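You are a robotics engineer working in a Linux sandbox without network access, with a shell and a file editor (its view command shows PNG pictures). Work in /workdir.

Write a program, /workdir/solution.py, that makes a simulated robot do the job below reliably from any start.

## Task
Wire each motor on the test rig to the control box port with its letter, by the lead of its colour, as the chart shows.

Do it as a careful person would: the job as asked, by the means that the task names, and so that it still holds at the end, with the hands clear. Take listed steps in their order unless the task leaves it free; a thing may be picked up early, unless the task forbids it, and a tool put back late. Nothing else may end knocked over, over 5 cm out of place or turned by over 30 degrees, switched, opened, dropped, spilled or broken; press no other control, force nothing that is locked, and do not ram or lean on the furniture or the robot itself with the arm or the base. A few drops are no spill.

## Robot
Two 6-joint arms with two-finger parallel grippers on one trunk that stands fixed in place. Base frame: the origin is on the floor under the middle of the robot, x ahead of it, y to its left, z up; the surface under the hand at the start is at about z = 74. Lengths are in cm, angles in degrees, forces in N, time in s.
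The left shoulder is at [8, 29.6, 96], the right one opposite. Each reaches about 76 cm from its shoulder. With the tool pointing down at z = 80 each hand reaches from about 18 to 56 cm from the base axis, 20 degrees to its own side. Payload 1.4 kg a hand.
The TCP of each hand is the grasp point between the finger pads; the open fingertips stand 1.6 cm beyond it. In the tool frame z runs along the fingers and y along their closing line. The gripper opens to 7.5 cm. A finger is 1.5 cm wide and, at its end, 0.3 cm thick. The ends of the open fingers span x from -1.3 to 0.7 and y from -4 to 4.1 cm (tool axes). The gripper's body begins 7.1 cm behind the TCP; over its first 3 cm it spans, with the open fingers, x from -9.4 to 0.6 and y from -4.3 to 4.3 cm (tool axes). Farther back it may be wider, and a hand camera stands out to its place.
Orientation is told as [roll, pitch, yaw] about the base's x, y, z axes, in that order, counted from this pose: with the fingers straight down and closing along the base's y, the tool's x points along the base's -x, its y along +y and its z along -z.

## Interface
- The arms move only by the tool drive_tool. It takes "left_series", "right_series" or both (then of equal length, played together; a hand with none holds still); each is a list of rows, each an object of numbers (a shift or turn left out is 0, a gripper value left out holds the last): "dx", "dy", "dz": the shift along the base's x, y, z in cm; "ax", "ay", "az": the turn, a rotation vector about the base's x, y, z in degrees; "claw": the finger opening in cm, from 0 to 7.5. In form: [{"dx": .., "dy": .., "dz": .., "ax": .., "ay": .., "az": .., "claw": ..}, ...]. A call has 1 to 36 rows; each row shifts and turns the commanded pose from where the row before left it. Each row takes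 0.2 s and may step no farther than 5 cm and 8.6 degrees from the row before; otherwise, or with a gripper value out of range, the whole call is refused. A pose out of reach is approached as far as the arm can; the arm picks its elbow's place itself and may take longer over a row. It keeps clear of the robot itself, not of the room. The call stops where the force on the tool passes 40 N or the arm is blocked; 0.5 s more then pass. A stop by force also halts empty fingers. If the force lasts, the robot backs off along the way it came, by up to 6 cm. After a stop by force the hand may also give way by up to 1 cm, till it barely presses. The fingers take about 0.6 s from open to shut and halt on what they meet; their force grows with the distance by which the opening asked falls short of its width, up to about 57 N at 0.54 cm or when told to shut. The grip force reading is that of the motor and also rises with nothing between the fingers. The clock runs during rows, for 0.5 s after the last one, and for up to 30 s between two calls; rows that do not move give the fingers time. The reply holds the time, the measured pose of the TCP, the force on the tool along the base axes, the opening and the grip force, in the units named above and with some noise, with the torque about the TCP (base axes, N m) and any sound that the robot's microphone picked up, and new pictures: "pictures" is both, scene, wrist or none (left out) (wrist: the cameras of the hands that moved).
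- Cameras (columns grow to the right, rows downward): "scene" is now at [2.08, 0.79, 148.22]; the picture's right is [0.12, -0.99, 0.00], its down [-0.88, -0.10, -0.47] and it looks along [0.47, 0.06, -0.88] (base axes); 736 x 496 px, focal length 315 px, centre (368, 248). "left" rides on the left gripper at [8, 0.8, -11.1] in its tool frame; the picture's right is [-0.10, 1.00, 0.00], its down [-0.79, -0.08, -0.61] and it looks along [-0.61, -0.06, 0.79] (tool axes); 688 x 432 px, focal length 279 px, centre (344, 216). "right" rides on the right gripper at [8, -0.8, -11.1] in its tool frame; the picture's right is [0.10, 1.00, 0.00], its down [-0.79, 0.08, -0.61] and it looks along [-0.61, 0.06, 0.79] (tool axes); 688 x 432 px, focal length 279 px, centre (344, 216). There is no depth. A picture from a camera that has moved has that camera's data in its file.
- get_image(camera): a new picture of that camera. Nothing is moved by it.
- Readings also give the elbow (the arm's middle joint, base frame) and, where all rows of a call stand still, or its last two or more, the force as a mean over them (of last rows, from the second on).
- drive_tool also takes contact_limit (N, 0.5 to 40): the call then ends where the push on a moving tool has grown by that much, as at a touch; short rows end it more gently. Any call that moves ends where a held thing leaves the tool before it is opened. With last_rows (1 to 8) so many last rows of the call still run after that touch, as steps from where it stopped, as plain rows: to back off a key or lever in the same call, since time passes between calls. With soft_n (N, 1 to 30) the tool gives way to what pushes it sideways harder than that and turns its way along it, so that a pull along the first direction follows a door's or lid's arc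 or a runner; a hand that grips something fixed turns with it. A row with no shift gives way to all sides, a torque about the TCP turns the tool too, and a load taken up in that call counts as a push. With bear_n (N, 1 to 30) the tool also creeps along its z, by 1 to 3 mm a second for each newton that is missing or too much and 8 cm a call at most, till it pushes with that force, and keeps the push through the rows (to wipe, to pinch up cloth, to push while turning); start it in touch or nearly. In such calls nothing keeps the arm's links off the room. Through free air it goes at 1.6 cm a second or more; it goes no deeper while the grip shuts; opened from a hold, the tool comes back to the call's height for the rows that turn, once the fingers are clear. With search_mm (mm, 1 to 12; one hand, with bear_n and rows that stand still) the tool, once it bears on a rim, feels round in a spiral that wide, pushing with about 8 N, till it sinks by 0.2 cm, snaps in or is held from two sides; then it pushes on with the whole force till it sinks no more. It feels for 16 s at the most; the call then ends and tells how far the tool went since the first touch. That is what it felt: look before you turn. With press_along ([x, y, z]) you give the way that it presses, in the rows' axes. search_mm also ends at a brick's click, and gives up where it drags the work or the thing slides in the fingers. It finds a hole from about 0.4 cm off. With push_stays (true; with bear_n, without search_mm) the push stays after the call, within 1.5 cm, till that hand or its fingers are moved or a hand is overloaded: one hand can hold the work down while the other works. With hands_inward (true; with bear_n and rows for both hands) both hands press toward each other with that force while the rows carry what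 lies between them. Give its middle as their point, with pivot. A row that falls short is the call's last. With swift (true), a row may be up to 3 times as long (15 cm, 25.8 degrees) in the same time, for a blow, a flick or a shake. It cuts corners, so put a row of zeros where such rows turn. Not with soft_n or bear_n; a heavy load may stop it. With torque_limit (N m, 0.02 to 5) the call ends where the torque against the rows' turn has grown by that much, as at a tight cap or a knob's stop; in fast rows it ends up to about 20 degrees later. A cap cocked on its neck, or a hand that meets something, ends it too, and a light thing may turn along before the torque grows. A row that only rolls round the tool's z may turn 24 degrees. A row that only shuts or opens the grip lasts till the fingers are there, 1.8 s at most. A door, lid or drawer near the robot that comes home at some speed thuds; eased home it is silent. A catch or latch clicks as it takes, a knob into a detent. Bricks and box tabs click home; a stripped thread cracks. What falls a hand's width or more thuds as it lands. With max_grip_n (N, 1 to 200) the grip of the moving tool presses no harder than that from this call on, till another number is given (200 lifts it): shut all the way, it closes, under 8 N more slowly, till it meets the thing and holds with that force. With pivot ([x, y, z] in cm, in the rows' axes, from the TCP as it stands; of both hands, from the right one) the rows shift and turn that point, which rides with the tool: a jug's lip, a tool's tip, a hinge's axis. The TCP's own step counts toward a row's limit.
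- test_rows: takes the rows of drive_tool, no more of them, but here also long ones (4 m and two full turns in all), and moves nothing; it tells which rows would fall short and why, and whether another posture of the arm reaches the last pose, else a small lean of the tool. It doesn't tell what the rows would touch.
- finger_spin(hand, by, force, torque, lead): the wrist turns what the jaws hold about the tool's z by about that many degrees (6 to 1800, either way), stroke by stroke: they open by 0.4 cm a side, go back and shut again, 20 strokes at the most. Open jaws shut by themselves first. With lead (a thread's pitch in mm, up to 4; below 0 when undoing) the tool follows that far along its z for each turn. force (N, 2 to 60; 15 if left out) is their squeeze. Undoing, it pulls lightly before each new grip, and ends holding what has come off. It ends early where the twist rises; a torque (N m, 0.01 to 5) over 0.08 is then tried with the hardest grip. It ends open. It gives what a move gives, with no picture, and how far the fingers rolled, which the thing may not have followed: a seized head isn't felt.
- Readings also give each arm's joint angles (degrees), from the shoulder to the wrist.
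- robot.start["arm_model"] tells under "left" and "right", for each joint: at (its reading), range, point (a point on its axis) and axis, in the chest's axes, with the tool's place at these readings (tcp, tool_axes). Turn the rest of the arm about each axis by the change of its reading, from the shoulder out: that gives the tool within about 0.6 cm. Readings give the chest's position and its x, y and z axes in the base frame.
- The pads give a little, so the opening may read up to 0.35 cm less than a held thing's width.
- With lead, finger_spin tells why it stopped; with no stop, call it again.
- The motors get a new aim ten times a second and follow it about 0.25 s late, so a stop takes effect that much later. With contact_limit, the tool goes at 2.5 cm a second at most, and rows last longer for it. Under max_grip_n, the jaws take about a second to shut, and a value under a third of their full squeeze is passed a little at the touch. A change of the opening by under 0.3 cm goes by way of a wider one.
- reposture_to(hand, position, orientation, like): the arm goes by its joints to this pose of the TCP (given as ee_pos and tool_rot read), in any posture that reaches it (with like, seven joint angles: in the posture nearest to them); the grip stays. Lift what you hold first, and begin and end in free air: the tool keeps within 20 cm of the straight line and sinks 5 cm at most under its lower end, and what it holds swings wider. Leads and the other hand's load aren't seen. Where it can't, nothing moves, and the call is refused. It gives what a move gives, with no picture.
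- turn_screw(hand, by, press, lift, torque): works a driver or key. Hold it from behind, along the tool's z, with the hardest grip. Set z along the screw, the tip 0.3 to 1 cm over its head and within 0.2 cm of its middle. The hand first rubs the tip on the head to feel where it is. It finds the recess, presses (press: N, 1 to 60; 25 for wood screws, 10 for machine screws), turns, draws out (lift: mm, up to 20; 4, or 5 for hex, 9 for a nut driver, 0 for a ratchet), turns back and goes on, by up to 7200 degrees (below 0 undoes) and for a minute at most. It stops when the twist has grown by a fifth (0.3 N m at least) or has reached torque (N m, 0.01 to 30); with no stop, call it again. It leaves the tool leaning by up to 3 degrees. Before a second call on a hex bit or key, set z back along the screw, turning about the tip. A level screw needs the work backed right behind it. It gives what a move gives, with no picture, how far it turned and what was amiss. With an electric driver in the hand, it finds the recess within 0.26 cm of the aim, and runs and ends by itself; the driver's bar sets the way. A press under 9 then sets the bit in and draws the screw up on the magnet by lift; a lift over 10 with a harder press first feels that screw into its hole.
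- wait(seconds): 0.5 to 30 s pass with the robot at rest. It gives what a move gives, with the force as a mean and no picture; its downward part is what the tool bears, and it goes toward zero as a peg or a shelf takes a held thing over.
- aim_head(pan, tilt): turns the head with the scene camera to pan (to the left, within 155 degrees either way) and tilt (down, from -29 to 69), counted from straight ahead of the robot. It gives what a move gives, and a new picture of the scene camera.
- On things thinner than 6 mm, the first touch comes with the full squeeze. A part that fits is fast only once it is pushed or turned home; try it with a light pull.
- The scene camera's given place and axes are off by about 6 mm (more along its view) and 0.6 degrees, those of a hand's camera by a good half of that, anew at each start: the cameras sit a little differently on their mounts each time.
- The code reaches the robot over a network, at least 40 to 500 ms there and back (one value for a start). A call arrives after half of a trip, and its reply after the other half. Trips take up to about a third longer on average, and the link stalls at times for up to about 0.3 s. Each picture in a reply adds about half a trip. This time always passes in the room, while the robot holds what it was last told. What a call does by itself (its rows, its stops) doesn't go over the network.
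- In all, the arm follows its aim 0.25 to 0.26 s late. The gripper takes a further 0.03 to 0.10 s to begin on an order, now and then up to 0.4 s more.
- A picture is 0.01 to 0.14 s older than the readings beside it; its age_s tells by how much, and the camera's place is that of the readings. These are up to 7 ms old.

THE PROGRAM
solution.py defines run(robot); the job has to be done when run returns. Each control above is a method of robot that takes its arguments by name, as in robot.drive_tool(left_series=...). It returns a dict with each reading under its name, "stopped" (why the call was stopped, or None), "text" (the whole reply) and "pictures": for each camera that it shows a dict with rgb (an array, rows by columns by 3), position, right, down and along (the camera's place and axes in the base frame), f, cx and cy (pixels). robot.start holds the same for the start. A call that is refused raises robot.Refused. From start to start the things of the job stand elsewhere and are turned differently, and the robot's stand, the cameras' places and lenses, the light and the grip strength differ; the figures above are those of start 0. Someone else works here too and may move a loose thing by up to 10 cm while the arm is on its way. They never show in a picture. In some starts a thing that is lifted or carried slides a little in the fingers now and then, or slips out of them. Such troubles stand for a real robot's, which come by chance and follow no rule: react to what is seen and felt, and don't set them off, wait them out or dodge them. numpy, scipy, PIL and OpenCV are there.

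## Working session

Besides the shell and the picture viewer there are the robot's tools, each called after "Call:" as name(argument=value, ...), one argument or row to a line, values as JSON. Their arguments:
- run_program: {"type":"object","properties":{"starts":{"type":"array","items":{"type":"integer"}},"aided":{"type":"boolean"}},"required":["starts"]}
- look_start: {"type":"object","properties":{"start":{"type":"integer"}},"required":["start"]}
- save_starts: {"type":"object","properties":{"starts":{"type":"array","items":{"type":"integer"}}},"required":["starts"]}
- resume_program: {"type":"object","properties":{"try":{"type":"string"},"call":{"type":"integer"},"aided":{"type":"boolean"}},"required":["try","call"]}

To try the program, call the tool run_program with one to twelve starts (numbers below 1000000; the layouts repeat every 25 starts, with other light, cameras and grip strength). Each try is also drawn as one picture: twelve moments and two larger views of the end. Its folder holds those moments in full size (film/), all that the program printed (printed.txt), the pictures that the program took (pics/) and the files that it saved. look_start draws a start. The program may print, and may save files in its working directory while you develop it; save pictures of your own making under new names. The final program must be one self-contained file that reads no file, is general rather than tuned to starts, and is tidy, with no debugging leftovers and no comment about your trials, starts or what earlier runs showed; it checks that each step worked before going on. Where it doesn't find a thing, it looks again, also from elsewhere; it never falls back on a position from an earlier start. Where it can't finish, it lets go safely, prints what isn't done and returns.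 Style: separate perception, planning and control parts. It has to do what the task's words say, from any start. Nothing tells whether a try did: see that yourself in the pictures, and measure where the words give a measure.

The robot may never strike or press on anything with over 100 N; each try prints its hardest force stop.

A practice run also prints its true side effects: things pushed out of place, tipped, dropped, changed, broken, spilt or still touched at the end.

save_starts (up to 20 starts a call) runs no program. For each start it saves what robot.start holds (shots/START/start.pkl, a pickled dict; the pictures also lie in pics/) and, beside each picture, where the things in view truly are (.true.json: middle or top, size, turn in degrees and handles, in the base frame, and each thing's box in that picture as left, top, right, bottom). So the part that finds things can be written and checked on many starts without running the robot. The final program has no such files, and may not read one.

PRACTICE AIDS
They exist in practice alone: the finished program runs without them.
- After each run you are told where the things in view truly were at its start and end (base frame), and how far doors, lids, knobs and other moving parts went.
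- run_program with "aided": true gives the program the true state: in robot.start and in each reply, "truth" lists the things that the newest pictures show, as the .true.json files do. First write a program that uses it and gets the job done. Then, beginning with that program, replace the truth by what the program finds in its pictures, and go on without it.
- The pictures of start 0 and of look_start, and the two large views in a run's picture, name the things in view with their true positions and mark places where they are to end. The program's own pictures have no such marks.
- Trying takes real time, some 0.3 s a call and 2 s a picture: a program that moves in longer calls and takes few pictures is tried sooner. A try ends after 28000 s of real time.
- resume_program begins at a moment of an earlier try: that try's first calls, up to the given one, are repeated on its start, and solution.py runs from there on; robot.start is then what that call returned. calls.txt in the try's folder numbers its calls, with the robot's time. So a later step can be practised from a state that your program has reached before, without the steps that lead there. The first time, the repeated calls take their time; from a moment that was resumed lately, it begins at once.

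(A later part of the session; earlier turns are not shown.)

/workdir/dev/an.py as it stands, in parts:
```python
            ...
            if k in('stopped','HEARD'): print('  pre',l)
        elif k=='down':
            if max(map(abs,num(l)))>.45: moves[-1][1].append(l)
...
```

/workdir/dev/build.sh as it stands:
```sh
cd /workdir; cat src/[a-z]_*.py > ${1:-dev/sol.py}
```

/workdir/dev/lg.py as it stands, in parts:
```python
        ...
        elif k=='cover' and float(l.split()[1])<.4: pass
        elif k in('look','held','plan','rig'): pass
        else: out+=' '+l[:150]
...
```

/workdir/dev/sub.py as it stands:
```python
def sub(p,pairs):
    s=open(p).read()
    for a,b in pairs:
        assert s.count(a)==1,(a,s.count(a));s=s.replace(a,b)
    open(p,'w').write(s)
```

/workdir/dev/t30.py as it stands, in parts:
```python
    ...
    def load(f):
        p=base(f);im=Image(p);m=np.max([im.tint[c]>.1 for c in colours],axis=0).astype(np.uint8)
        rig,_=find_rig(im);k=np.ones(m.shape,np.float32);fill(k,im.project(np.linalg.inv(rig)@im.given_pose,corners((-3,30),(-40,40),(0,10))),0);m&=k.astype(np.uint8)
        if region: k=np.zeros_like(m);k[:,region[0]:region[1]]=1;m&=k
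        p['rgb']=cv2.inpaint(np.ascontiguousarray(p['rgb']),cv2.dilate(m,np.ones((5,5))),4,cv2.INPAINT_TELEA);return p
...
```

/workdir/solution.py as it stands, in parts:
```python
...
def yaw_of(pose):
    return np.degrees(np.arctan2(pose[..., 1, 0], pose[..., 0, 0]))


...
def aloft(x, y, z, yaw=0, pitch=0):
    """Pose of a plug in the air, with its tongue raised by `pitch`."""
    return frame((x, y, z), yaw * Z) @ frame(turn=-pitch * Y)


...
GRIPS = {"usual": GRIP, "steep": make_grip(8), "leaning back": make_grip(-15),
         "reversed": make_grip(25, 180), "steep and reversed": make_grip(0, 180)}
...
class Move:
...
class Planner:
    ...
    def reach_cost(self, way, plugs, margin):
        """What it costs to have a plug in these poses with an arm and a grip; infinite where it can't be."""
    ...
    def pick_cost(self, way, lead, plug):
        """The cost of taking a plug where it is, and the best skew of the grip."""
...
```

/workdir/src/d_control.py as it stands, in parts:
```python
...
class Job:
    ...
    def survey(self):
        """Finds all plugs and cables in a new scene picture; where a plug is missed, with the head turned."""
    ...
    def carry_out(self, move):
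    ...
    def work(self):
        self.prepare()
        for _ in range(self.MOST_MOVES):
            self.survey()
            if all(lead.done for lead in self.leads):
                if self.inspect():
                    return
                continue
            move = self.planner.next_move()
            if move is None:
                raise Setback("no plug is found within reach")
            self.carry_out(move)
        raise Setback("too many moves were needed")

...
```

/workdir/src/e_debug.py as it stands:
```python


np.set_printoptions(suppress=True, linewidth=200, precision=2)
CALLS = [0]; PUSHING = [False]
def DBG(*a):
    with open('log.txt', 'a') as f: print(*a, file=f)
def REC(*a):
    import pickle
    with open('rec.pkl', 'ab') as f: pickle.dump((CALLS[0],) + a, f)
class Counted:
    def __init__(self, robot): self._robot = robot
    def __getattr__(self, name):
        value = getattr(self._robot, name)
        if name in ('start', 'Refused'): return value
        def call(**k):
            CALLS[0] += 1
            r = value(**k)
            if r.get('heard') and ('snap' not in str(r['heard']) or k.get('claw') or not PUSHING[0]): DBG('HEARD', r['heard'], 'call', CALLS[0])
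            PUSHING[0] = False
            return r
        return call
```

```bash
cd /workdir && python dev/an.py runs/023* | cut -c1-330; grep -il "slip\|moved\|someone" runs/02[23]*/*.txt | head; ls runs/023_start319
```

```text
== 023_start302 30 moves; seat 0.05 0.04 0.04 0.05 0.02 0.06 0.04 0.04
   #8 bL (-14,23,-18)>(-10,39,0) near False 4.39 near True 3.48 near False 3.25 near True 1.88
   #15 bL (-15,17,-45)>(-13,34,0) near False 4.54 near True 3.51 near False 3.9 near True 2.37
   #22 yL (-11,6,6)>(-10,18,0) near False 4.5 near True 3.53 near False 4.06 near True 2.21
   #29 yL (-10,-0,-25)>(-7,12,0) near False 4.3 near True 3.45 near False 4.29 near True 2.01
   #36 yL (-10,18,13)>(-7,30,0) near False 4.02 near True 3.33 near False 3.9 near True 1.02
   #44 yL (-7,12,-26)>(-13,24,0) near False 4.33 near True 3.58 near False 4.32 near True 1.87
   #51 gL (-10,-4,18)>(-10,9,0) near False 4.26 near True 3.43 near False 3.33 near True 1.98
   #58 gL (-8,-10,-23)>slot1 near False 4.29 near True 3.61 near False 3.9 near True 2.62
   #71 gL (-8,11,26)>slot0 near False 4.28 near True 3.48 near False 3.16 near True 1.99
   #83 rR (-8,-20,8)>(-7,-3,0) near False 4.6 near True 3.4 near False 3.51 near True 2.18
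   #90 rR (-7,-26,-36)>(-10,-9,0) near False 4.73 near True 3.58 near False 3.91 near True 3.1
   #97 rL (-8,-4,0)>(-10,12,0) near False 4.8 near True 3.79 near False 4.58 near True 2.65
   #104 rL (-10,-9,-36)>slot1 near False 4.79 near True 3.9 near False 4.27 near True 2.58
   #116 rL (-9,14,20)>slot0 near False 4.59 near True 3.64 near False 3.43 near True 2.06
   #128 yL (-13,24,-2)>(-7,10,0) near False 4.68 near True 3.68 near False 4.41 near True 2.36
   #136 yL (-9,29,35)>(-13,24,25) near False 4.46 near True 3.12 near False 3.24 near True 1.0
   #143 yR (-8,11,-13)>(-13,2,-25) near False 4.45 near True 3.54 near False 4.09 near True 2.37
   #151 yL (-13,24,35)>(-7,10,0) near False 4.46 near True 3.63 near False 3.48 near True 1.21
   #158 yR (-13,2,-27)>(-7,-12,0) near False 4.66 near True 3.67 near False 3.22 near True 1.28
   #165 yR (-7,11,20)>slot0 near False 4.43 near True 3.38 near False 3.51 near True 1.39
   #181 yR (-6,-13,-10)>slot1 near False 4.62 near True 3.43 near False 4.26 near True 2.1
   #194 bL (-13,34,0)>(-13,26,0) near False 4.52 near True 3.72 near False 3.93 near True 3.28
   #201 bL (-11,39,8)>(-7,32,0) near False 4.52 near True 3.59 near False 4.41 near True 3.09
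   #208 bL (-13,25,-17)>(-7,10,0) near False 4.74 near True 3.74 near False 3.73 near True 2.5
   #217 bL (-8,31,32)>(-13,24,25) near False 4.43 near True 3.27 near False 3.56 near True 1.59
   #224 bL (-8,11,-12)>(-13,2,-25) near False 4.37 near True 3.65 near False 4.11 near True 2.83
   #231 bR (-13,24,31) sk12>(-7,10,0) near False 5.52 near True 4.49 near False 4.13 near True 1.22
   #239 bR (-13,2,-28)>(-10,-10,0) near False 4.67 near True 3.44 near False 4.27 near True 2.48
   #246 bR (-7,11,12)>slot0 near False 4.57 near True 3.54 near False 3.94 near True 2.35 | h-0.02,0.02,1 T0.08,-0.13,-0.05 P7:0.05,-0.04,-0.1 | h-0.01,0.02,2 T0.08,0.01,0.12 P7:0.35,0.2,0.12 P15:0.79,0.28,0.14 SNAP
   #272 bR (-10,-11,-25)>slot1 near False 4.56 near True 3.59 near False 4.29 near True 2.15
== 023_start306 29 moves; seat 0.08 0.1 0.03 0.05 0.04 0.02 0.03 0.01
   #8 bL (-16,23,-4)>(-10,39,0) near False 4.35 near True 3.48 near False 3.95 near True 2.41
   #15 bL (-16,18,-46)>(-13,34,0) near False 4.33 near True 3.37 near False 2.89 near True 1.96
   #22 yL (-5,8,-27)>(-7,20,0) near False 4.3 near True 3.49 near False 3.94 near True 1.55
   #29 yL (-8,2,-27)>(-10,14,0) near False 4.36 near True 3.37 near False 4.05 near True 1.78
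   #36 yL (-7,19,-2)>(-7,30,0) near False 4.36 near True 3.48 near False 3.67 near True 2.73
   #43 yL (-9,13,-30)>(-13,24,0) near False 4.38 near True 3.46 near False 3.73 near True 2.65
   #50 gL (-6,-4,-30)>(-10,9,0) near False 4.31 near True 3.54 near False 3.89 near True 2.53
   #57 gL (-9,-9,-30)>slot1 near False 4.29 near True 3.43 near False 3.44 near True 2.42
   #69 gL (-8,11,24)>slot0 near False 4.37 near True 3.3 near False 3.66 near True 0.83
   #82 rR (-13,-19,-3)>(-10,-3,0) near False 4.66 near True 3.37 near False 4.27 near True 2.53
   #89 rR (-13,-25,-42)>(-7,-8,0) near False 4.63 near True 3.51 near False 3.32 near True 1.76
   #96 rL (-10,-3,7)>slot0 near False 4.58 near True 3.61 near False 4.2 near True 3.02
   #109 rL (-7,-7,-47)>slot1 near False 4.51 near True 3.35 near False 3.02 near True 2.13
   #121 yL (-13,24,-6)>(-7,10,0) near False 4.63 near True 3.74 near False 4.14 near True 1.99
   #128 yL (-9,29,36)>(-13,24,25) near False 4.31 near True 3.19 near False 3.36 near True 1.31
   #135 yL (-7,11,-15)>(-13,2,-25) near False 4.81 near True 3.79 near False 3.89 near True 2.04
   #142 yL (-13,24,32)>(-7,10,0) near False 4.64 near True 3.78 near False 3.24 near True 1.4
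   #149 yR (-13,2,-29)>(-7,-12,0) near False 4.52 near True 3.29 near False 4.33 near True 2.36
   #156 yR (-7,11,21)>slot0 near False 3.87 near True 2.83 near False 4.04 near True 1.25
   #172 yR (-6,-13,-11)>slot1 near False 4.75 near True 3.38 near False 4.12 near True 2.31
   #184 bL (-13,34,1)>(-13,26,0) near False 4.43 near True 3.42 near False 4.11 near True 2.73
   #191 bL (-11,39,9)>(-7,32,0) near False 4.26 near True 3.47 near False 3.81 near True 2.63
   #200 bL (-13,25,-20)>(-7,10,0) near False 4.2 near True 3.25 near False 4.03 near True 2.52
   #207 bL (-7,31,33)>(-13,24,25) near False 4.43 near True 3.45 near False 3.54 near True 1.37
   #214 bL (-7,11,-12)>(-13,2,-25) near False 4.54 near True 3.7 near False 4.07 near True 1.82
   #221 bL (-13,24,32)>(-7,10,0) near False 4.35 near True 3.46 near False 3.43 near True 1.44
   #228 bR (-13,2,-29)>(-10,-10,0) near False 4.39 near True 3.31 near False 4.43 near True 2.14
   #235 bR (-7,10,13)>slot0 near False 4.12 near True 3.04 near False 3.82 near True 2.3
   #248 bR (-10,-11,-25)>slot1 near False 3.95 near True 3.18 near False 3.73 near True 1.49
== 023_start307 25 moves; seat 0.09 0.03 0.02 0.04 0.02 0.04 0.01 0.08
   #8 bL (-7,26,-10)>(-7,40,0) near False 4.68 near True 3.79 near False 4.34 near True 2.37
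   #15 bL (-8,20,-31)>(-13,34,0) near False 4.45 near True 3.26 near False 3.59 near True 2.51
   #23 yL (-7,5,0)>LIFT(17) . near False 4.62 near True 3.7 near False 4.1 near True 2.03
   #34 yL (-7,17,9)>(-13,24,0) near False 4.29 near True 3.29 near False 3.34 near True 1.13
   #41 gL (-10,-1,-55)>(-10,9,0) near False 4.57 near True 3.21 near False 2.93 near True 1.59
   #48 gR (-15,-4,-42)>slot1 near False 4.52 near True 3.32 near False 3.61 near True 2.02
   #61 gL (-8,10,20)>slot0 near False 4.62 near True 3.64 near False 3.46 near True 0.86
   #75 rR (-8,-11,-13)>(-10,-2,0) near False 4.93 near True 3.8 near False 3.92 near True 2.6
   #82 rR (-10,-17,-18)>(-7,-8,0) near False 4.63 near True 2.84 near False 4.26 near True 2.43
   #89 rR (-10,-2,15)>slot0 near False 4.85 near True 3.61 near False 4.19 near True 2.03
   #103 rR (-7,-7,-48)>slot1 near False 4.78 near True 3.59 near False 4.72 near True 2.96 | h0.13,0.09,-3 T0.03,-0.09,-0.27 P7:0.01,-0.17,-0.19 | h0.14,0.07,-1 T0.01,0.07,0.11 P7:0.3,0.13,0.16 P15:0.77,0.04,0.15 SNAP
   #127 yL (-13,24,14)>(-7,10,0) near False 3.6 near True 2.35 near False 3.71 near True 1.35
   #136 yL (-14,29,40)>(-13,24,25) near False 4.49 near True 3.31 near False 3.38 near True 0.97
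   #143 yL (-7,11,0)>(-13,2,-25) near False 4.65 near True 3.56 near False 4.43 near True 2.55
   #151 yR (-13,24,29)>(-7,10,0) near False 5.06 near True 3.81 near False 3.75 near True 1.35
   #158 yR (-13,2,-21)>(-10,-12,0) near False 4.4 near True 3.49 near False 4.07 near True 1.77
   #165 yR (-8,10,20)>slot0 near False 4.67 near True 3.68 near False 3.95 near True 2.37
   #183 yR (-9,-14,-18)>slot1 near False 4.82 near True 3.67 near False 4.62 near True 2.71
   #195 bL (-13,34,-2)>(-7,20,25) near False 4.66 near True 3.52 near False 4.23 near True 2.54
   #202 bL (-10,39,43)>(-13,24,25) near False 4.77 near True 3.74 near False 3.84 near True 2.09
   #210 bR (-8,18,16)>(-13,2,-25) near False 4.56 near True 3.29 near False 3.91 near True 2.29
   #217 bL (-13,24,31)>(-7,10,0) near False 4.56 near True 3.51 near False 3.47 near True 2.06
   #224 bR (-13,2,-30)>(-10,-10,0) near False 4.6 near True 3.48 near False 2.93 near True 2.5
   #233 bR (-8,10,14)>slot0 near False 4.27 near True 3.23 near False 3.59 near True 2.49
   #248 bR (-11,-11,-28)>slot1 near False 4.2 near True 3.43 near False 4.26 near True 3.07
== 023_start310 30 moves; seat 0.06 0.02 0.05 0.02 0.05 0.06 0.06 0.02
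   #8 bL (-12,27,-1)>(-7,42,0) near False 4.62 near True 3.79 near False 4.05 near True 2.37
   #16 bL (-11,21,-39)>(-10,36,0) near False 4.76 near True 3.42 near False 4.17 near True 3.07
   #23 yL (-8,10,-8)>(-10,21,0) near False 4.68 near True 3.75 near False 4.09 near True 1.43
   #30 yL (-8,4,-19)>(-10,15,0) near False 4.54 near True 3.75 near False 3.89 near True 2.51
   #38 yL (-10,21,9)>(-7,32,0) near False 3.79 near True 2.8 near False 3.54 near True 1.18
   #47 yL (-10,15,-26)>(-10,26,0) near False 4.8 near True 3.48 near False 3.51 near True 1.73
   #54 gR (-5,-8,-30)>(-10,9,0) near False 4.3 near True 3.21 near False 4.02 near True 2.41
   #61 gR (-8,-13,-32)>slot1 near False 4.63 near True 3.65 near False 4.21 near True 1.86
   #77 gL (-8,10,29)>slot0 near False 4.66 near True 3.52 near False 3.65 near True 1.65
   #89 rR (-6,-23,4)>(-7,-8,0) near False 4.71 near True 3.52 near False 4.39 near True 1.34
   #96 rR (-5,-29,-28)>(-7,-12,0) near False 5.01 near True 3.78 near False 4.41 near True 2.7
   #103 rR (-7,-7,11)>(-7,10,0) near False 4.82 near True 3.56 near False 3.72 near True 2.16
   #110 rR (-7,-12,-39)>slot1 near False 4.51 near True 3.47 near False 4.22 near True 2.49
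   #122 rL (-6,11,1)>slot0 near False 4.48 near True 3.37 near False 3.88 near True 2.46
   #137 yL (-10,25,1)>(-7,10,0) near False 3.83 near True 2.93 near False 3.62 near True 1.98
   #146 yL (-8,31,36)>(-7,20,25) near False 4.51 near True 3.56 near False 4.15 near True 2.23
   #153 yR (-7,11,-11)>(-7,-2,0) near False 5.13 near True 4.04 near False 4.16 near True 3.17
   #160 yL (-7,19,27)>(-7,10,0) near False 4.03 near True 3.45 near False 3.34 near True 1.75
   #167 yR (-7,-2,-26)>(-7,-12,0) near False 4.43 near True 3.54 near False 3.52 near True 2.07
   #174 yR (-7,11,25)>slot0 near False 4.15 near True 3.34 near False 3.92 near True 2.22 | h-0.03,-0.04,3 T0.18,0.05,-0.11 P7:0.48,0.07,-0.06 P15:0.76,0.19,0.0 P21:1.11,0.22,-0.02 SNAP
   #189 yR (-6,-13,-11)>slot1 near False 4.69 near True 3.42 near False 4.35 near True 1.62
   #201 bL (-10,36,3)>(-10,27,0) near False 4.78 near True 3.42 near False 4.27 near True 1.59
   #208 bL (-8,41,14)>(-7,33,0) near False 4.06 near True 3.4 near False 3.64 near True 1.97
   #215 bR (-10,27,-15) sk12>(-7,10,0) near False 5.11 near True 4.61 near False 4.94 near True 3.15
   #222 bL (-7,33,39)>(-7,20,25) near False 4.38 near True 3.57 near False 2.98 near True 1.6
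   #229 bL (-7,11,-14)>(-10,-2,0) near False 4.49 near True 3.78 near False 4.11 near True 2.55
   #236 bL (-7,19,30)>(-7,10,0) near False 4.73 near True 3.61 near False 3.35 near True 1.38
   #243 bR (-10,-2,-32)>(-7,-10,0) near False 4.76 near True 3.67 near False 4.4 near True 2.38
   #250 bR (-7,11,18)>slot0 near False 4.26 near True 3.17 near False 3.27 near True 1.41
   #264 bR (-7,-11,-12)>slot1 near False 4.6 near True 3.5 near False 4.01 near True 2.66
== 023_start311 27 moves; seat 0.08 0.07 0.01 0.02 0.07 0.09 0.1 0.09
   #8 bL (-12,24,18)>(-7,40,0) near False 4.6 near True 3.71 near False 3.74 near True 2.44
   #15 bL (-9,18,-40)>(-10,36,0) near False 4.23 near True 3.26 near False 3.28 near True 1.54
   #22 yL (-9,12,-5)>(-7,28,0) near False 4.61 near True 3.82 near False 4.17 near True 2.62
   #29 yL (-10,7,-39)>(-13,24,25) near False 4.42 near True 3.37 near False 3.12 near True 0.62
   #36 gL (-6,-4,-34)>(-10,9,0) near False 4.33 near True 3.11 near False 3.95 near True 2.18
   #43 gL (-9,-9,-33)>slot1 near False 4.24 near True 3.28 near False 3.82 near True 2.06
   #57 gL (-8,11,23)>slot0 near False 4.31 near True 3.74 near False 3.78 near True 1.3
   #69 rR (-11,-17,5)>(-10,-2,0) near False 4.87 near True 3.57 near False 4.55 near True 2.07
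   #76 rR (-10,-23,-33)>(-7,-8,0) near False 4.62 near True 3.53 near False 3.69 near True 2.35
   #83 rL (-10,-1,19)>slot0 near False 4.89 near True 3.94 near False 4.4 near True 2.46
   #95 rL (-7,-7,-49)>slot1 near False 4.47 near True 3.13 near False 2.89 near True 1.43
   #107 yL (-12,24,13)>(-7,10,0) near False 4.49 near True 3.5 near False 4.11 near True 1.05
   #114 yL (-10,28,31)>(-13,24,25) near False 4.74 near True 3.86 near False 3.65 near True 1.99
   #121 yL (-7,11,-9)>(-13,2,-25) near False 4.54 near True 3.73 near False 4.49 near True 2.41
   #128 yR (-13,24,32) sk12>(-7,10,0) near False 5.32 near True 4.37 near False 3.89 near True 0.88
   #138 yL (-13,2,-25)>(-10,-12,0) near False 4.64 near True 3.71 near False 4.19 near True 2.66
   #145 yR (-7,10,19)>slot0 near False 3.99 near True 2.91 near False 3.8 near True 1.87
   #160 yR (-8,-14,-20)>slot1 near False 4.33 near True 3.42 near False 3.67 near True 1.72
   #172 bL (-10,36,2)>(-10,27,0) near False 4.67 near True 3.74 near False 4.74 near True 2.46
   #179 bL (-9,40,10)>(-7,33,0) near False 4.66 near True 3.68 near False 4.21 near True 3.12
   #188 bL (-10,27,-14)>(-7,10,0) near False 4.63 near True 3.78 near False 3.97 near True 2.59
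   #195 bL (-7,32,39)>(-13,24,25) near False 4.62 near True 3.88 near False 3.53 near True 1.81
   #202 bL (-7,11,-12)>(-13,2,-25) near False 4.5 near True 3.55 near False 3.71 near True 2.12
   #209 bR (-13,24,33) sk12>(-7,10,0) near False 4.91 near True 4.24 near False 3.76 near True 1.74
   #216 bL (-13,2,-24)>(-10,-10,0) near False 4.42 near True 3.55 near False 4.05 near True 2.57
   #223 bR (-7,10,9)>slot0 near False 4.05 near True 3.34 near False 3.99 near True 2.23
   #237 bR (-10,-11,-24)>slot1 near False 4.06 near True 3.26 near False 3.91 near True 2.39
== 023_start313 27 moves; seat 0.07 0.08 0.08 0.05 0.03 0.05 0.02 0.07
   #8 bL (-15,22,-21)>(-13,39,0) near False 4.54 near True 3.74 near False 4.61 near True 2.79
   #15 bL (-17,16,-43)>(-10,24,0) near False 4.39 near True 3.49 near False 4.08 near True 1.56
   #22 bL (-13,39,25)>(-7,40,0) near False 4.43 near True 3.38 near False 3.71 near True 2.37
   #29 bL (-10,24,-29)>(-13,34,0) near False 4.36 near True 3.23 near False 3.85 near True 2.09
   #36 yL (-5,11,7)>(-7,28,0) near False 4.82 near True 3.43 near False 3.95 near True 2.53
   #43 yL (-5,6,-32)>(-13,24,0) near False 4.56 near True 3.36 near False 4.0 near True 1.97
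   #50 gR (-6,-7,-18)>(-10,9,0) near False 4.6 near True 3.79 near False 4.61 near True 1.52
   #57 gR (-8,-12,-30)>slot1 near False 4.38 near True 3.54 near False 4.5 near True 1.95 | h0.15,-0.01,-1 T0.1,-0.11,-0.28 P7:-0.12,-0.04,-0.15 | h0.15,-0.0,-1 T0.1,-0.08,0.04 P7:0.36,0.03,0.06 P15:0.88,0.07,0.05 SNAP
   #78 gL (-9,11,30)>slot0 near False 5.03 near True 3.81 near False 4.71 near True 1.69
   #91 rR (-7,-18,11)>(-10,-2,0) near False 4.86 near True 3.6 near False 4.03 near True 2.28
< truncated lines 159-192 >
...r False 3.91 near True 2.14
   #147 yR (-7,11,23)>slot0 near False 4.61 near True 3.62 near False 3.77 near True 1.76
   #164 yR (-6,-13,-8)>slot1 near False 4.63 near True 3.45 near False 4.58 near True 2.25
   #178 bL (-13,34,-2)>(-7,20,25) near False 4.67 near True 3.66 near False 4.16 near True 2.66
   #185 bL (-10,39,46)>(-13,24,25) near False 4.69 near True 3.69 near False 3.63 near True 1.78
   #192 bL (-7,19,18)>(-13,2,-25) near False 4.61 near True 3.78 near False 3.51 near True 2.58
   #199 bL (-13,24,30)>(-7,10,0) near False 4.43 near True 3.7 near False 3.74 near True 1.68
   #206 bL (-13,2,-28)>(-10,-10,0) near False 4.41 near True 3.26 near False 3.85 near True 2.22
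   #215 bL (-7,10,9)>slot0 near False 4.37 near True 3.66 near False 4.12 near True 2.85
   #227 bR (-10,-11,-26)>slot1 near False 4.41 near True 3.29 near False 4.01 near True 2.21
== 023_start318 27 moves; seat 0.12 0.08 0.08 0.1 0.03 0.01 0.01 0.05
   #8 bL (-11,27,-10)>(-10,40,0) near False 4.68 near True 3.46 near False 4.35 near True 2.99
   #15 bL (-12,21,-31)>(-13,34,0) near False 4.73 near True 3.4 near False 3.45 near True 2.47
   #22 yL (-9,9,11)>(-10,20,0) near False 4.64 near True 3.5 near False 0.44 near True 0.05 near False 4.26 near True 2.09 near False 1.19 near True 1.39
   #29 yL (-9,3,-16)>(-10,14,0) near False 4.55 near True 3.42 near False 4.51 near True 2.52
   #36 yL (-10,20,12)>(-7,30,0) near False 4.48 near True 3.67 near False 3.92 near True 1.5
   #43 yL (-10,13,-31)>(-13,24,0) near False 4.57 near True 3.69 near False 4.34 near True 2.51
   #50 gL (-11,-3,1)>LIFT(17) . near False 4.52 near True 3.59 near False 4.13 near True 2.05
   #62 gL (-15,6,-44)>slot1 near False 4.31 near True 3.38 near False 4.12 near True 1.27
   #76 gL (-7,17,25)>slot0 near False 4.44 near True 3.65 near False 3.5 near True 1.77
   #89 rL (-6,-11,-16)>(-10,-2,0) near False 4.15 near True 3.17 near False 4.24 near True 2.63
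   #96 rL (-7,-17,-12)>(-7,-8,0) near False 4.48 near True 3.6 near False 4.31 near True 2.58
   #103 rL (-10,-1,19)>slot0 near False 4.31 near True 3.48 near False 3.94 near True 2.42
   #115 rL (-7,-7,-49)>slot1 near False 4.38 near True 3.05 near False 3.37 near True 2.55
   #128 yL (-13,24,-7)>(-7,10,0) near False 4.82 near True 4.08 near False 3.64 near True 1.34
   #135 yL (-9,29,32)>(-13,24,25) near False 4.67 near True 3.59 near False 3.57 near True 1.25
   #142 yL (-7,11,-12)>(-13,2,-25) near False 4.6 near True 3.53 near False 4.35 near True 2.63
   #149 yL (-13,24,31)>(-7,10,0) near False 4.44 near True 3.44 near False 3.38 near True 1.31
   #156 yL (-13,2,-28)>(-7,-12,0) near False 4.19 near True 3.67 near False 4.47 near True 2.63
   #165 yL (-7,11,18)>slot0 near False 4.4 near True 3.43 near False 4.08 near True 2.38
   #182 yR (-6,-12,-4)>slot1 near False 4.93 near True 3.9 near False 3.55 near True 1.39
   #194 bL (-13,34,2)>(-7,20,25) near False 4.46 near True 3.52 near False 4.19 near True 2.72
   #201 bL (-11,39,52)>(-13,24,25) near False 4.42 near True 3.45 near False 3.57 near True 1.75
   #208 bL (-7,19,19)>(-13,2,0) near False 4.55 near True 3.47 near False 4.17 near True 2.34
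   #215 bL (-13,24,37)>(-7,10,0) near False 4.41 near True 3.24 near False 3.67 near True 2.45
   #222 bL (-13,1,-25)>(-10,-10,0) near False 4.45 near True 3.51 near False 4.18 near True 2.65
   #231 bL (-7,11,10)>slot0 near False 4.14 near True 3.18 near False 3.83 near True 2.13
   #243 bR (-10,-11,-29)>slot1 near False 4.32 near True 3.28 near False 4.5 near True 2.51
== 023_start319 27 moves; seat 0.06 0.1 0.01 0.07 0.02 0.05 0.03 0.04
   #8 bL (-10,26,-3)>(-7,40,0) near False 4.68 near True 3.85 near False 4.65 near True 2.86
   #15 bL (-10,20,-38)>(-13,34,0) near False 4.24 near True 3.63 near False 3.63 near True 1.69
   #22 gL (-9,-1,-17)>LIFT(17) . near False 4.59 near True 3.81 near False 3.6 near True 2.25
   #32 yL (-14,7,-15)>(-10,12,0) near False 4.49 near True 3.44 near False 3.79 near True 1.42
   #39 yL (-15,1,-18)>(-7,6,0) near False 4.3 near True 3.56 near False 3.57 near True 2.22
   #46 yL (-10,12,-2)>(-7,28,0) near False 4.78 near True 3.87 near False 4.12 near True 2.97
   #53 yL (-8,7,-31)>(-13,24,25) near False 4.19 near True 3.19 near False 3.51 near True 1.46
   #60 gL (-7,17,15)>LIFT(3) . near False 4.14 near True 2.83 near False 3.57 near True 1.51
   #70 gL (-7,3,18)>slot1 near False 4.65 near True 4.01 near False 3.48 near True 2.32
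   #86 gL (-15,13,62)>slot0 near False 4.45 near True 3.62 near False 3.59 near True 1.57
   #99 rL (-8,-11,-22)>(-13,2,0) near False 4.98 near True 4.01 near False 4.19 near True 2.85
   #106 rL (-10,-16,-22)>(-7,-4,0) near False 4.65 near True 3.99 near False 4.38 near True 2.29
   #114 rL (-13,2,20)>slot0 near False 4.79 near True 3.85 near False 3.88 near True 2.02
   #126 rL (-7,-4,-43)>slot1 near False 4.46 near True 3.56 near False 4.21 near True 2.5 | h-0.24,0.01,-2 T0.12,0.06,-0.23 P7:0.01,-0.06,0.05 | h-0.25,0.01,-2 T-0.08,0.13,-0.33 P7:0.03,-0.03,-0.31 | h-0.27,0.04,-3 T0.09,-0.11,-0.15 P7:0.0,0.14,-0.51 | h-0.29,0.02,-2 T0.07,0.22,-0.02 P7:0.01,0.27,-0.26 | h-0.3,0.03,-2 T0.14,-0.1
   #170 yL (-12,23,17)>(-7,10,0) near False 4.66 near True 3.8 near False 3.52 near True 2.19
   #179 yL (-9,27,20)>(-7,20,25) near False 3.87 near True 2.85 near False 3.95 near True 2.68
   #186 yL (-7,12,-4)>(-7,-3,0) near False 4.43 near True 3.67 near False 4.28 near True 2.51
   #193 yL (-7,19,28)>(-13,2,0) near False 4.54 near True 3.66 near False 3.4 near True 2.61
   #200 yR (-10,-2,10)>slot1 near False 4.35 near True 3.21 near False 3.87 near True 2.48 | h0.07,0.06,-1 T-0.02,0.04,-0.12 P7:-0.13,-0.03,-0.41 | h0.08,0.07,-1 T-0.05,-0.01,-0.27 P7:-0.04,-0.03,-0.4 | h0.07,0.06,-1 T-0.0,-0.02,-0.26 P7:0.01,-0.06,-0.51 | h0.08,0.07,-1 T0.04,0.14,0.06 P7:0.29,0.1,0.08 P15:0.75,0.12,0.06 SNAP
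   #236 yL (-12,2,52)>slot0 near False 4.38 near True 3.55 near False 2.67 near True 1.03
   #249 bL (-13,34,1)>(-7,20,25) near False 4.44 near True 3.49 near False 3.91 near True 2.45
   #256 bL (-10,39,43)>(-13,26,25) near False 4.74 near True 3.89 near False 3.51 near True 2.31
   #264 bL (-7,19,11)>(-13,3,-25) near False 4.4 near True 3.66 near False 4.16 near True 2.87
   #271 bL (-13,26,30)>(-7,10,0) near False 4.69 near True 3.7 near False 3.44 near True 1.93
   #278 bL (-13,3,-29)>(-10,-10,0) near False 4.46 near True 3.72 near False 3.81 near True 2.75
   #285 bL (-8,11,11)>slot0 near False 4.16 near True 3.42 near False 4.13 near True 2.04
   #302 bR (-10,-11,-28)>slot1 near False 3.96 near True 3.12 near False 4.18 near True 2.62 | h0.03,-0.01,2 T0.08,-0.06,-0.06 P7:0.23,-0.02,-0.01 P15:0.25,0.06,0.02 | h0.02,-0.03,1 T0.12,-0.02,-0.08 P7:0.32,0.08,-0.01 P15:1.08,0.16,0.02 SNAP
== 023_start320 27 moves; seat 0.1 0.03 0.05 0.06 0.02 0.05 0.03 0.02
   #8 bL (-7,21,-26)>(-10,39,0) near False 4.01 near True 3.34 near False 3.76 near True 1.97
   #15 bL (-10,15,-39)>(-13,34,25) near False 4.45 near True 2.96 near False 3.2 near True 2.14
   #22 yL (-11,4,23)>(-7,6,0) near False 3.79 near True 3.01 near False 3.23 near True 1.85
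   #29 yL (-14,10,21) sk12>(-7,28,0) near False 4.8 near True 3.89 near False 0.22 near True 0.04 near False 3.58 near True 1.6 near False 0.83 near True 1.3
   #37 yL (-8,6,-37)>(-13,24,25) near False 4.1 near True 3.19 near False 4.01 near True 2.58
   #44 gL (-14,-1,24) sk12>(-10,9,0) near False 4.56 near True 3.63 near False 3.86 near True 1.34
   #51 gL (-11,-6,-20)>slot1 near False 4.31 near True 3.64 near False 4.15 near True 2.14
   #64 gL (-8,11,22)>slot0 near False 4.27 near True 3.55 near False 3.76 near True 0.61
   #77 rR (-12,-14,19)>(-10,-2,0) near False 4.88 near True 3.69 near False 3.16 near True 2.33
   #84 rR (-10,-20,-23)>(-7,-8,0) near False 4.4 near True 3.35 near False 3.1 near True 1.67
   #91 rL (-10,-2,15)>slot0 near False 4.58 near True 3.62 near False 3.69 near True 2.26
   #108 rL (-8,-7,-51)>slot1 near False 4.53 near True 3.31 near False 3.27 near True 2.27
   #125 yL (-12,23,15)>(-10,12,0) near False 3.6 near True 2.55 near False 0.18 near True -0.23 near False 2.88 near True 1.9 near False 0.68 near True 0.62
   #132 yL (-10,27,18)>(-7,20,25) near False 3.0 near True 2.09 near False 3.56 near True 1.77
   #139 yL (-10,12,-6)>(-7,-4,0) near False 4.45 near True 3.66 near False 4.0 near True 1.15
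   #146 yL (-8,19,30)>(-10,0,-25) near False 4.43 near True 3.67 near False 3.68 near True 1.79
   #153 yR (-9,-3,-10)>slot1 near False 4.65 near True 3.76 near False -0.33 near True -0.19 near False 3.96 near True 2.99 near False 1.16 near True 1.4
   #165 yR (-8,0,36)>slot0 near False 4.5 near True 3.42 near False 3.64 near True 1.08 | h-0.01,0.03,-3 T0.08,-0.05,-0.14 P7:0.06,0.01,-0.24 | h-0.01,0.04,-3 T0.09,0.01,0.12 P7:0.35,0.03,0.09 P15:0.79,0.14,0.11 SNAP
   #188 bL (-13,34,25)>(-10,27,0) near False 4.28 near True 3.28 near False 3.3 near True 1.53
   #195 bL (-12,38,8)>(-7,33,0) near False 4.43 near True 3.56 near False 4.08 near True 2.51
   #202 bL (-11,27,-2)>(-10,10,-25) near False 4.19 near True 3.45 near False 3.58 near True 2.23
   #209 bL (-8,33,25)>(-7,20,25) near False 4.14 near True 3.02 near False 3.26 near True 1.8
   #216 bL (-10,11,-23)>(-7,-2,0) near False 4.1 near True 3.53 near False 4.07 near True 2.64
   #223 bR (-7,19,26)>(-10,10,-25) near False 4.58 near True 3.36 near False 3.33 near True 1.69
   #230 bR (-8,-1,-22)>(-7,-10,0) near False 4.47 near True 3.4 near False 3.94 near True 2.24
   #237 bR (-9,11,24)>slot0 near False 3.89 near True 2.79 near False 3.06 near True 1.61
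   #249 bR (-7,-11,-6)>slot1 near False 4.32 near True 3.42 near False 3.99 near True 1.89
== 023_start321 25 moves; seat 0.03 0.02 0.05 0.02 0.02 0.09 0.08 0.04
   #8 bL (-11,27,-14)>(-10,40,0) near False 4.11 near True 3.2 near False 3.69 near True 2.52
   #15 bL (-12,22,-30)>(-13,34,0) near False 4.32 near True 3.32 near False 3.8 near True 1.83
   #22 yL (-6,17,5)>(-7,30,0) near False 4.4 near True 3.42 near False 4.05 near True 1.18
   #29 yL (-6,12,-26)>(-13,24,0) near False 4.46 near True 3.04 near False 4.18 near True 2.46
   #36 gL (-9,-4,8)>(-10,9,0) near False 4.56 near True 3.61 near False 3.19 near True 1.49
   #43 gL (-8,-10,-24)>slot1 near False 4.45 near True 3.53 near False 4.5 near True 2.61
   #56 gL (-8,11,22)>slot0 near False 4.62 near True 3.56 near False 3.41 near True 0.94
   #70 rR (-15,-17,17)>(-10,-2,0) near False 4.96 near True 3.62 near False 3.9 near True 1.87
   #77 rR (-13,-22,-38)>(-7,-8,0) near False 4.66 near True 3.36 near False 4.47 near True 2.73
   #85 rL (-10,-2,14)>slot0 near False 4.57 near True 3.59 near False 4.0 near True 2.06
   #99 rL (-7,-7,-46)>slot1 near False 4.66 near True 3.31 near False 3.21 near True 1.84
   #113 yL (-13,24,-3)>(-7,10,0) near False 4.55 near True 3.56 near False 4.35 near True 2.65
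   #120 yL (-9,29,30)>(-13,24,25) near False 4.79 near True 3.69 near False 3.44 near True 1.24
   #127 yR (-7,11,-15)>(-13,2,-25) near False 4.77 near True 3.37 near False -0.14 near True 0.04 near False 4.43 near True 2.59 near False 0.99 near True 1.68
   #134 yL (-13,24,31)>(-7,10,0) near False 4.36 near True 3.64 near False 3.4 near True 1.53
   #141 yR (-13,2,-27)>(-7,-12,0) near False 4.14 near True 3.41 near False 4.43 near True 2.19
   #148 yR (-7,11,25)>slot0 near False 4.36 near True 3.14 near False 3.63 near True 1.83
   #162 yR (-6,-13,-6)>slot1 near False 4.65 near True 3.58 near False 4.57 near True 2.05
   #177 bL (-13,34,2)>(-7,20,25) near False 4.58 near True 3.43 near False 4.17 near True 2.47
   #184 bL (-11,40,51)>(-13,24,25) near False 4.48 near True 3.69 near False 3.31 near True 1.59
   #191 bL (-8,19,19)>(-13,2,0) near False 4.48 near True 3.6 near False 3.53 near True 2.29
   #198 bL (-13,24,38)>(-7,10,0) near False 4.42 near True 3.42 near False 3.78 near True 2.55
   #205 bR (-13,2,-27)>(-10,-10,0) near False 4.49 near True 3.18 near False 3.86 near True 2.39
   #212 bL (-7,11,12)>slot0 near False 3.95 near True 3.22 near False 3.73 near True 1.85
   #227 bR (-10,-11,-29)>slot1 near False 4.4 near True 3.36 near False 0.12 near True 0.26 near False 4.51 near True 2.82 near False 1.74 near True 1.93
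== 023_start322 27 moves; seat 0.12 0.06 0.04 0.06 0.01 0.03 0.02 0.04
   #8 bL (-9,28,20)>LIFT(45) . near False 4.63 near True 3.63 near False 3.41 near True 1.63
   #18 yL (-6,16,-48)>(-10,30,0) near False 4.51 near True 3.78 near False 3.2 near True 1.9
   #25 yL (-12,11,-43)>(-13,24,0) near False 4.42 near True 3.62 near False 3.78 near True 2.63
   #32 gR (-14,-6,24)>(-10,9,0) near False 4.58 near True 3.23 near False 3.04 near True 1.35
   #39 gL (-11,-11,-37)>slot1 near False 4.48 near True 3.6 near False 4.08 near True 2.06
   #56 gL (-8,11,20)>slot0 near False 4.45 near True 3.65 near False 3.75 near True 0.9
   #68 rR (-7,-23,-4)>(-7,-6,0) near False 4.69 near True 3.49 near False 3.88 near True 2.06
   #75 rR (-7,-28,-38)>(-10,-10,0) near False 4.53 near True 3.5 near False 4.47 near True 2.95
   #82 rL (-8,-6,0)>(-10,12,0) near False 4.55 near True 3.5 near False 4.13 near True 2.51
   #90 rL (-10,-10,-39)>slot1 near False 4.46 near True 3.36 near False 4.13 near True 1.95
   #106 rL (-9,14,20)>slot0 near False 4.18 near True 3.49 near False 3.42 near True 2.09
   #121 yL (-13,24,-1)>(-7,10,0) near False 4.63 near True 3.63 near False -0.13 near True -0.53 near False 3.77 near True 2.82 near False 0.54 near True 1.06
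   #128 yL (-11,29,35)>(-13,24,25) near False 4.61 near True 3.53 near False 3.47 near True 1.21
   #135 yL (-7,11,-12)>(-13,2,-25) near False 4.85 near True 3.99 near False 4.73 near True 3.16
   #142 yR (-13,24,34)>(-7,10,0) near False 5.01 near True 3.86 near False 3.53 near True 1.68
   #149 yR (-13,2,-29)>(-10,-12,0) near False 4.52 near True 3.44 near False 4.66 near True 2.29
   #156 yR (-8,10,19)>slot0 near False 4.29 near True 3.21 near False 3.67 near True 1.36
   #173 yR (-8,-14,-20)>slot1 near False 4.89 near True 3.84 near False 4.48 near True 3.12
   #189 bL (-14,39,-30)>(-10,27,0) near False 4.4 near True 3.51 near False 3.69 near True 2.25
   #196 bL (-7,44,19)>(-7,33,0) near False 4.34 near True 3.49 near False 4.07 near True 2.73
   #203 bL (-10,27,-21)>(-7,10,0) near False 4.21 near True 3.47 near False 3.83 near True 1.85
   #210 bL (-7,33,35)>(-13,24,25) near False 4.31 near True 3.65 near False 3.61 near True 2.0
   #217 bL (-7,11,-12)>(-13,2,-25) near False 4.23 near True 3.63 near False 4.13 near True 2.94
   #224 bL (-13,24,29)>(-7,10,0) near False 4.16 near True 3.6 near False 4.09 near True 2.32
   #231 bR (-13,2,-27)>(-10,-10,0) near False 4.67 near True 3.39 near False 3.65 near True 1.93
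   #238 bR (-7,11,14)>slot0 near False 4.12 near True 3.2 near False 3.71 near True 1.75
   #255 bR (-10,-11,-23)>slot1 near False 4.5 near True 3.47 near False 4.6 near True 1.9
calls.txt
film
film.png
log.txt
pics
printed.txt
rec.pkl
solution.py
```

View /workdir/runs/023_start319/film.png

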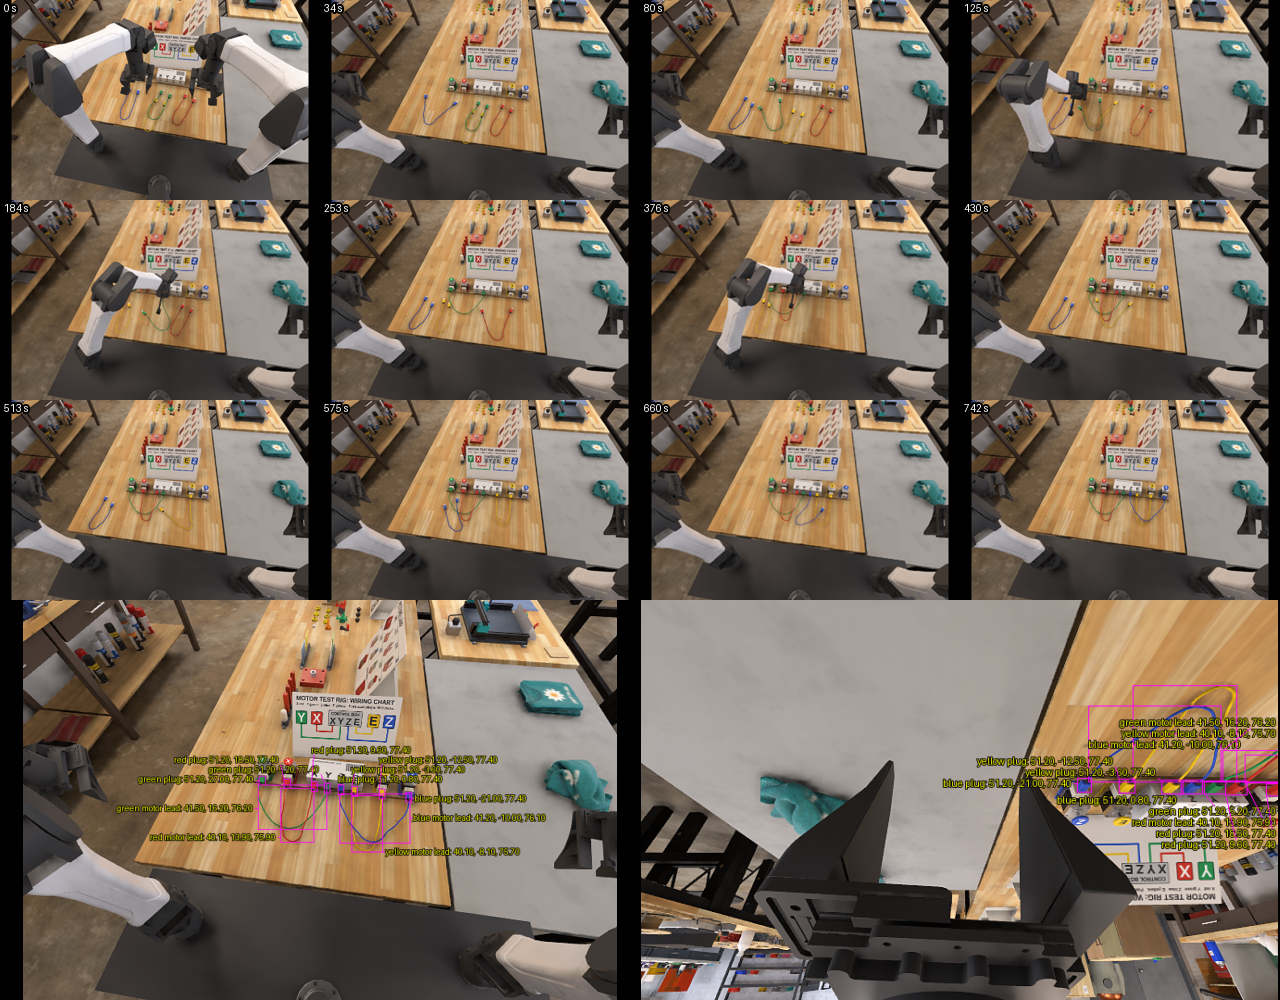

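```bash
cd /workdir && sed -i "s/elif k in('look','held','plan','rig'): pass/elif k in('look','held','plan','rig','near'): pass/" dev/an.py dev/lg.py && sed -i "/DBG('near'/d" src/b_perception.py && python dev/an.py runs/023* | grep -v "LIFT([-0-9]*) .$" | sed -E 's/\| h[^T]*T/T/g' | cut -c1-260; cd dev; python t29.py ../runs/023* | tail -3 | cut -c1-300
```

```text
== 023_start302 30 moves; seat 0.05 0.04 0.04 0.05 0.02 0.06 0.04 0.04
   #246 bR (-7,11,12)>slot0 T0.08,-0.13,-0.05 P7:0.05,-0.04,-0.1 T0.08,0.01,0.12 P7:0.35,0.2,0.12 P15:0.79,0.28,0.14 SNAP
== 023_start306 29 moves; seat 0.08 0.1 0.03 0.05 0.04 0.02 0.03 0.01
== 023_start307 25 moves; seat 0.09 0.03 0.02 0.04 0.02 0.04 0.01 0.08
   #103 rR (-7,-7,-48)>slot1 T0.03,-0.09,-0.27 P7:0.01,-0.17,-0.19 T0.01,0.07,0.11 P7:0.3,0.13,0.16 P15:0.77,0.04,0.15 SNAP
== 023_start310 30 moves; seat 0.06 0.02 0.05 0.02 0.05 0.06 0.06 0.02
   #174 yR (-7,11,25)>slot0 T0.18,0.05,-0.11 P7:0.48,0.07,-0.06 P15:0.76,0.19,0.0 P21:1.11,0.22,-0.02 SNAP
== 023_start311 27 moves; seat 0.08 0.07 0.01 0.02 0.07 0.09 0.1 0.09
== 023_start313 27 moves; seat 0.07 0.08 0.08 0.05 0.03 0.05 0.02 0.07
   #57 gR (-8,-12,-30)>slot1 T0.1,-0.11,-0.28 P7:-0.12,-0.04,-0.15 T0.1,-0.08,0.04 P7:0.36,0.03,0.06 P15:0.88,0.07,0.05 SNAP
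   #185 yR (-8,-14,-24)>slot1 T0.01,0.02,-0.2 P7:0.01,0.03,-0.25 T0.01,0.03,-0.09 P7:0.2,-0.09,0.09 P15:0.76,0.04,0.11 SNAP
== 023_start314 25 moves; seat 0.06 0.04 0.04 0.03 0.07 0.04 0.0 0.03
== 023_start318 27 moves; seat 0.12 0.08 0.08 0.1 0.03 0.01 0.01 0.05
== 023_start319 27 moves; seat 0.06 0.1 0.01 0.07 0.02 0.05 0.03 0.04
   #126 rL (-7,-4,-43)>slot1 T0.12,0.06,-0.23 P7:0.01,-0.06,0.05 T-0.08,0.13,-0.33 P7:0.03,-0.03,-0.31 T0.09,-0.11,-0.15 P7:0.0,0.14,-0.51 T0.07,0.22,-0.02 P7:0.01,0.27,-0.26 T0.14,-0.11,0.06 P7:0.23,-0.09,0.06 P15:0.79,-0.26,0.06 SNAP
   #200 yR (-10,-2,10)>slot1 T-0.02,0.04,-0.12 P7:-0.13,-0.03,-0.41 T-0.05,-0.01,-0.27 P7:-0.04,-0.03,-0.4 T-0.0,-0.02,-0.26 P7:0.01,-0.06,-0.51 T0.04,0.14,0.06 P7:0.29,0.1,0.08 P15:0.75,0.12,0.06 SNAP
   #302 bR (-10,-11,-28)>slot1 T0.08,-0.06,-0.06 P7:0.23,-0.02,-0.01 P15:0.25,0.06,0.02 T0.12,-0.02,-0.08 P7:0.32,0.08,-0.01 P15:1.08,0.16,0.02 SNAP
== 023_start320 27 moves; seat 0.1 0.03 0.05 0.06 0.02 0.05 0.03 0.02
   #165 yR (-8,0,36)>slot0 T0.08,-0.05,-0.14 P7:0.06,0.01,-0.24 T0.09,0.01,0.12 P7:0.35,0.03,0.09 P15:0.79,0.14,0.11 SNAP
== 023_start321 25 moves; seat 0.03 0.02 0.05 0.02 0.02 0.09 0.08 0.04
== 023_start322 27 moves; seat 0.12 0.06 0.04 0.06 0.01 0.03 0.02 0.04
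first tries 0.9166666666666666
deep, no snap [('319', np.float64(0.81), [(7, 0.23), (15, 0.25)])]
needed (array([15, 21]), array([95,  1]))
```

```bash
cd /workdir/dev; python t29.py ../runs/019* ../runs/020* ../runs/022* ../runs/023* >/dev/null; python - <<'EOF'
import pickle,numpy as np
np.set_printoptions(precision=2,suppress=True)
A=[a for a in pickle.load(open('push.pkl','rb')) if 'T' in a]
T=np.array([a['T'] for a in A]);S=np.array([a['snap'] for a in A]);N=np.array([a['n'] for a in A])
print(len(A),T[N==0].mean(0),T[N==0].std(0),T[N==1].mean(0),S[N==1].mean())
for ax in(2,1):
  for lo in np.arange(-.35,.25,.05):
    m=(T[:,ax]>=lo)&(T[:,ax]<lo+.05)
    if m.any(): print(ax,round(lo,2),m.sum(),round(S[m].mean(),2),end=' | ')
  print()
EOF
```

```text
410 [ 0.12 -0.   -0.01] [0.07 0.06 0.1 ] [0.09 0.01 0.01] 0.7777777777777778
2 -0.35 2 0.5 | 2 -0.3 11 0.18 | 2 -0.25 14 0.5 | 2 -0.2 12 0.42 | 2 -0.15 33 0.73 | 2 -0.1 37 0.89 | 2 -0.05 52 0.87 | 2 -0.0 120 0.98 | 2 0.05 93 0.98 | 2 0.1 31 0.84 | 2 0.15 3 0.67 | 
1 -0.15 19 0.68 | 1 -0.1 51 0.76 | 1 -0.05 129 0.91 | 1 -0.0 118 0.89 | 1 0.05 68 0.88 | 1 0.1 22 0.82 | 1 0.15 2 1.0 | 1 0.2 1 0.0 | 
```

```bash
cd /workdir/dev && python - <<'EOF'
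from sub import sub
sub('../src/d_control.py',[("""        for _ in range(self.MOST_MOVES):
""","""        for _ in range(self.MOST_MOVES):
            SCRAMBLE(self, _)  # DBG
""")])
open('../src/e_debug.py','a').write('''STRESS = True
def SCRAMBLE(job, n):
    if not STRESS: return
    if n == 0:
        job.rng = np.random.default_rng(int(abs(job.robot.start["pictures"]["scene"]["position"][0]) * 1e4))
        job.when = {0, int(job.rng.integers(2, 10)), int(job.rng.integers(10, 22))}
    if n not in job.when: return
    rng = job.rng; job.survey()
    free = [l for l in job.leads if l.found and not any(l.seated)]
    if not free: return
    lead = free[rng.integers(len(free))]; a = rng.uniform(0, 2 * np.pi); shift = rng.uniform(6, 10) * np.array([np.cos(a), np.sin(a)]); turn = rng.uniform(-35, 35)
    for plug in sorted(lead.loose, key=lambda p: -p[1, 3] * shift[1]):
        spot = aloft(np.clip(plug[0, 3] + shift[0], -21, -3.8), np.clip(plug[1, 3] + shift[1], -26, 48), 1.6, yaw_of(plug) + turn)
        ways = [(job.planner.pick_cost(w, lead, plug)[0] + job.planner.reach_cost(w, spot[None], 5)[0], w) for w in job.planner.ways]
        cost, way = min(ways, key=lambda w: w[0])
        if np.isfinite(cost):
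            DBG('SCRAMBLE', lead.colour, shift)
            job.carry_out(Move(lead.colour, way[0], plug, GRIPS[way[1]], job.planner.pick_cost(way, lead, plug)[1], spot))
            job.survey()
''')
EOF
cd /workdir; sed -i "s/        elif k=='down':/        elif k=='SCRAMBLE': pass\n        elif k=='down':/" dev/an.py; sh dev/build.sh solution.py; python -c "import solution"
```

```text
(no output)
```

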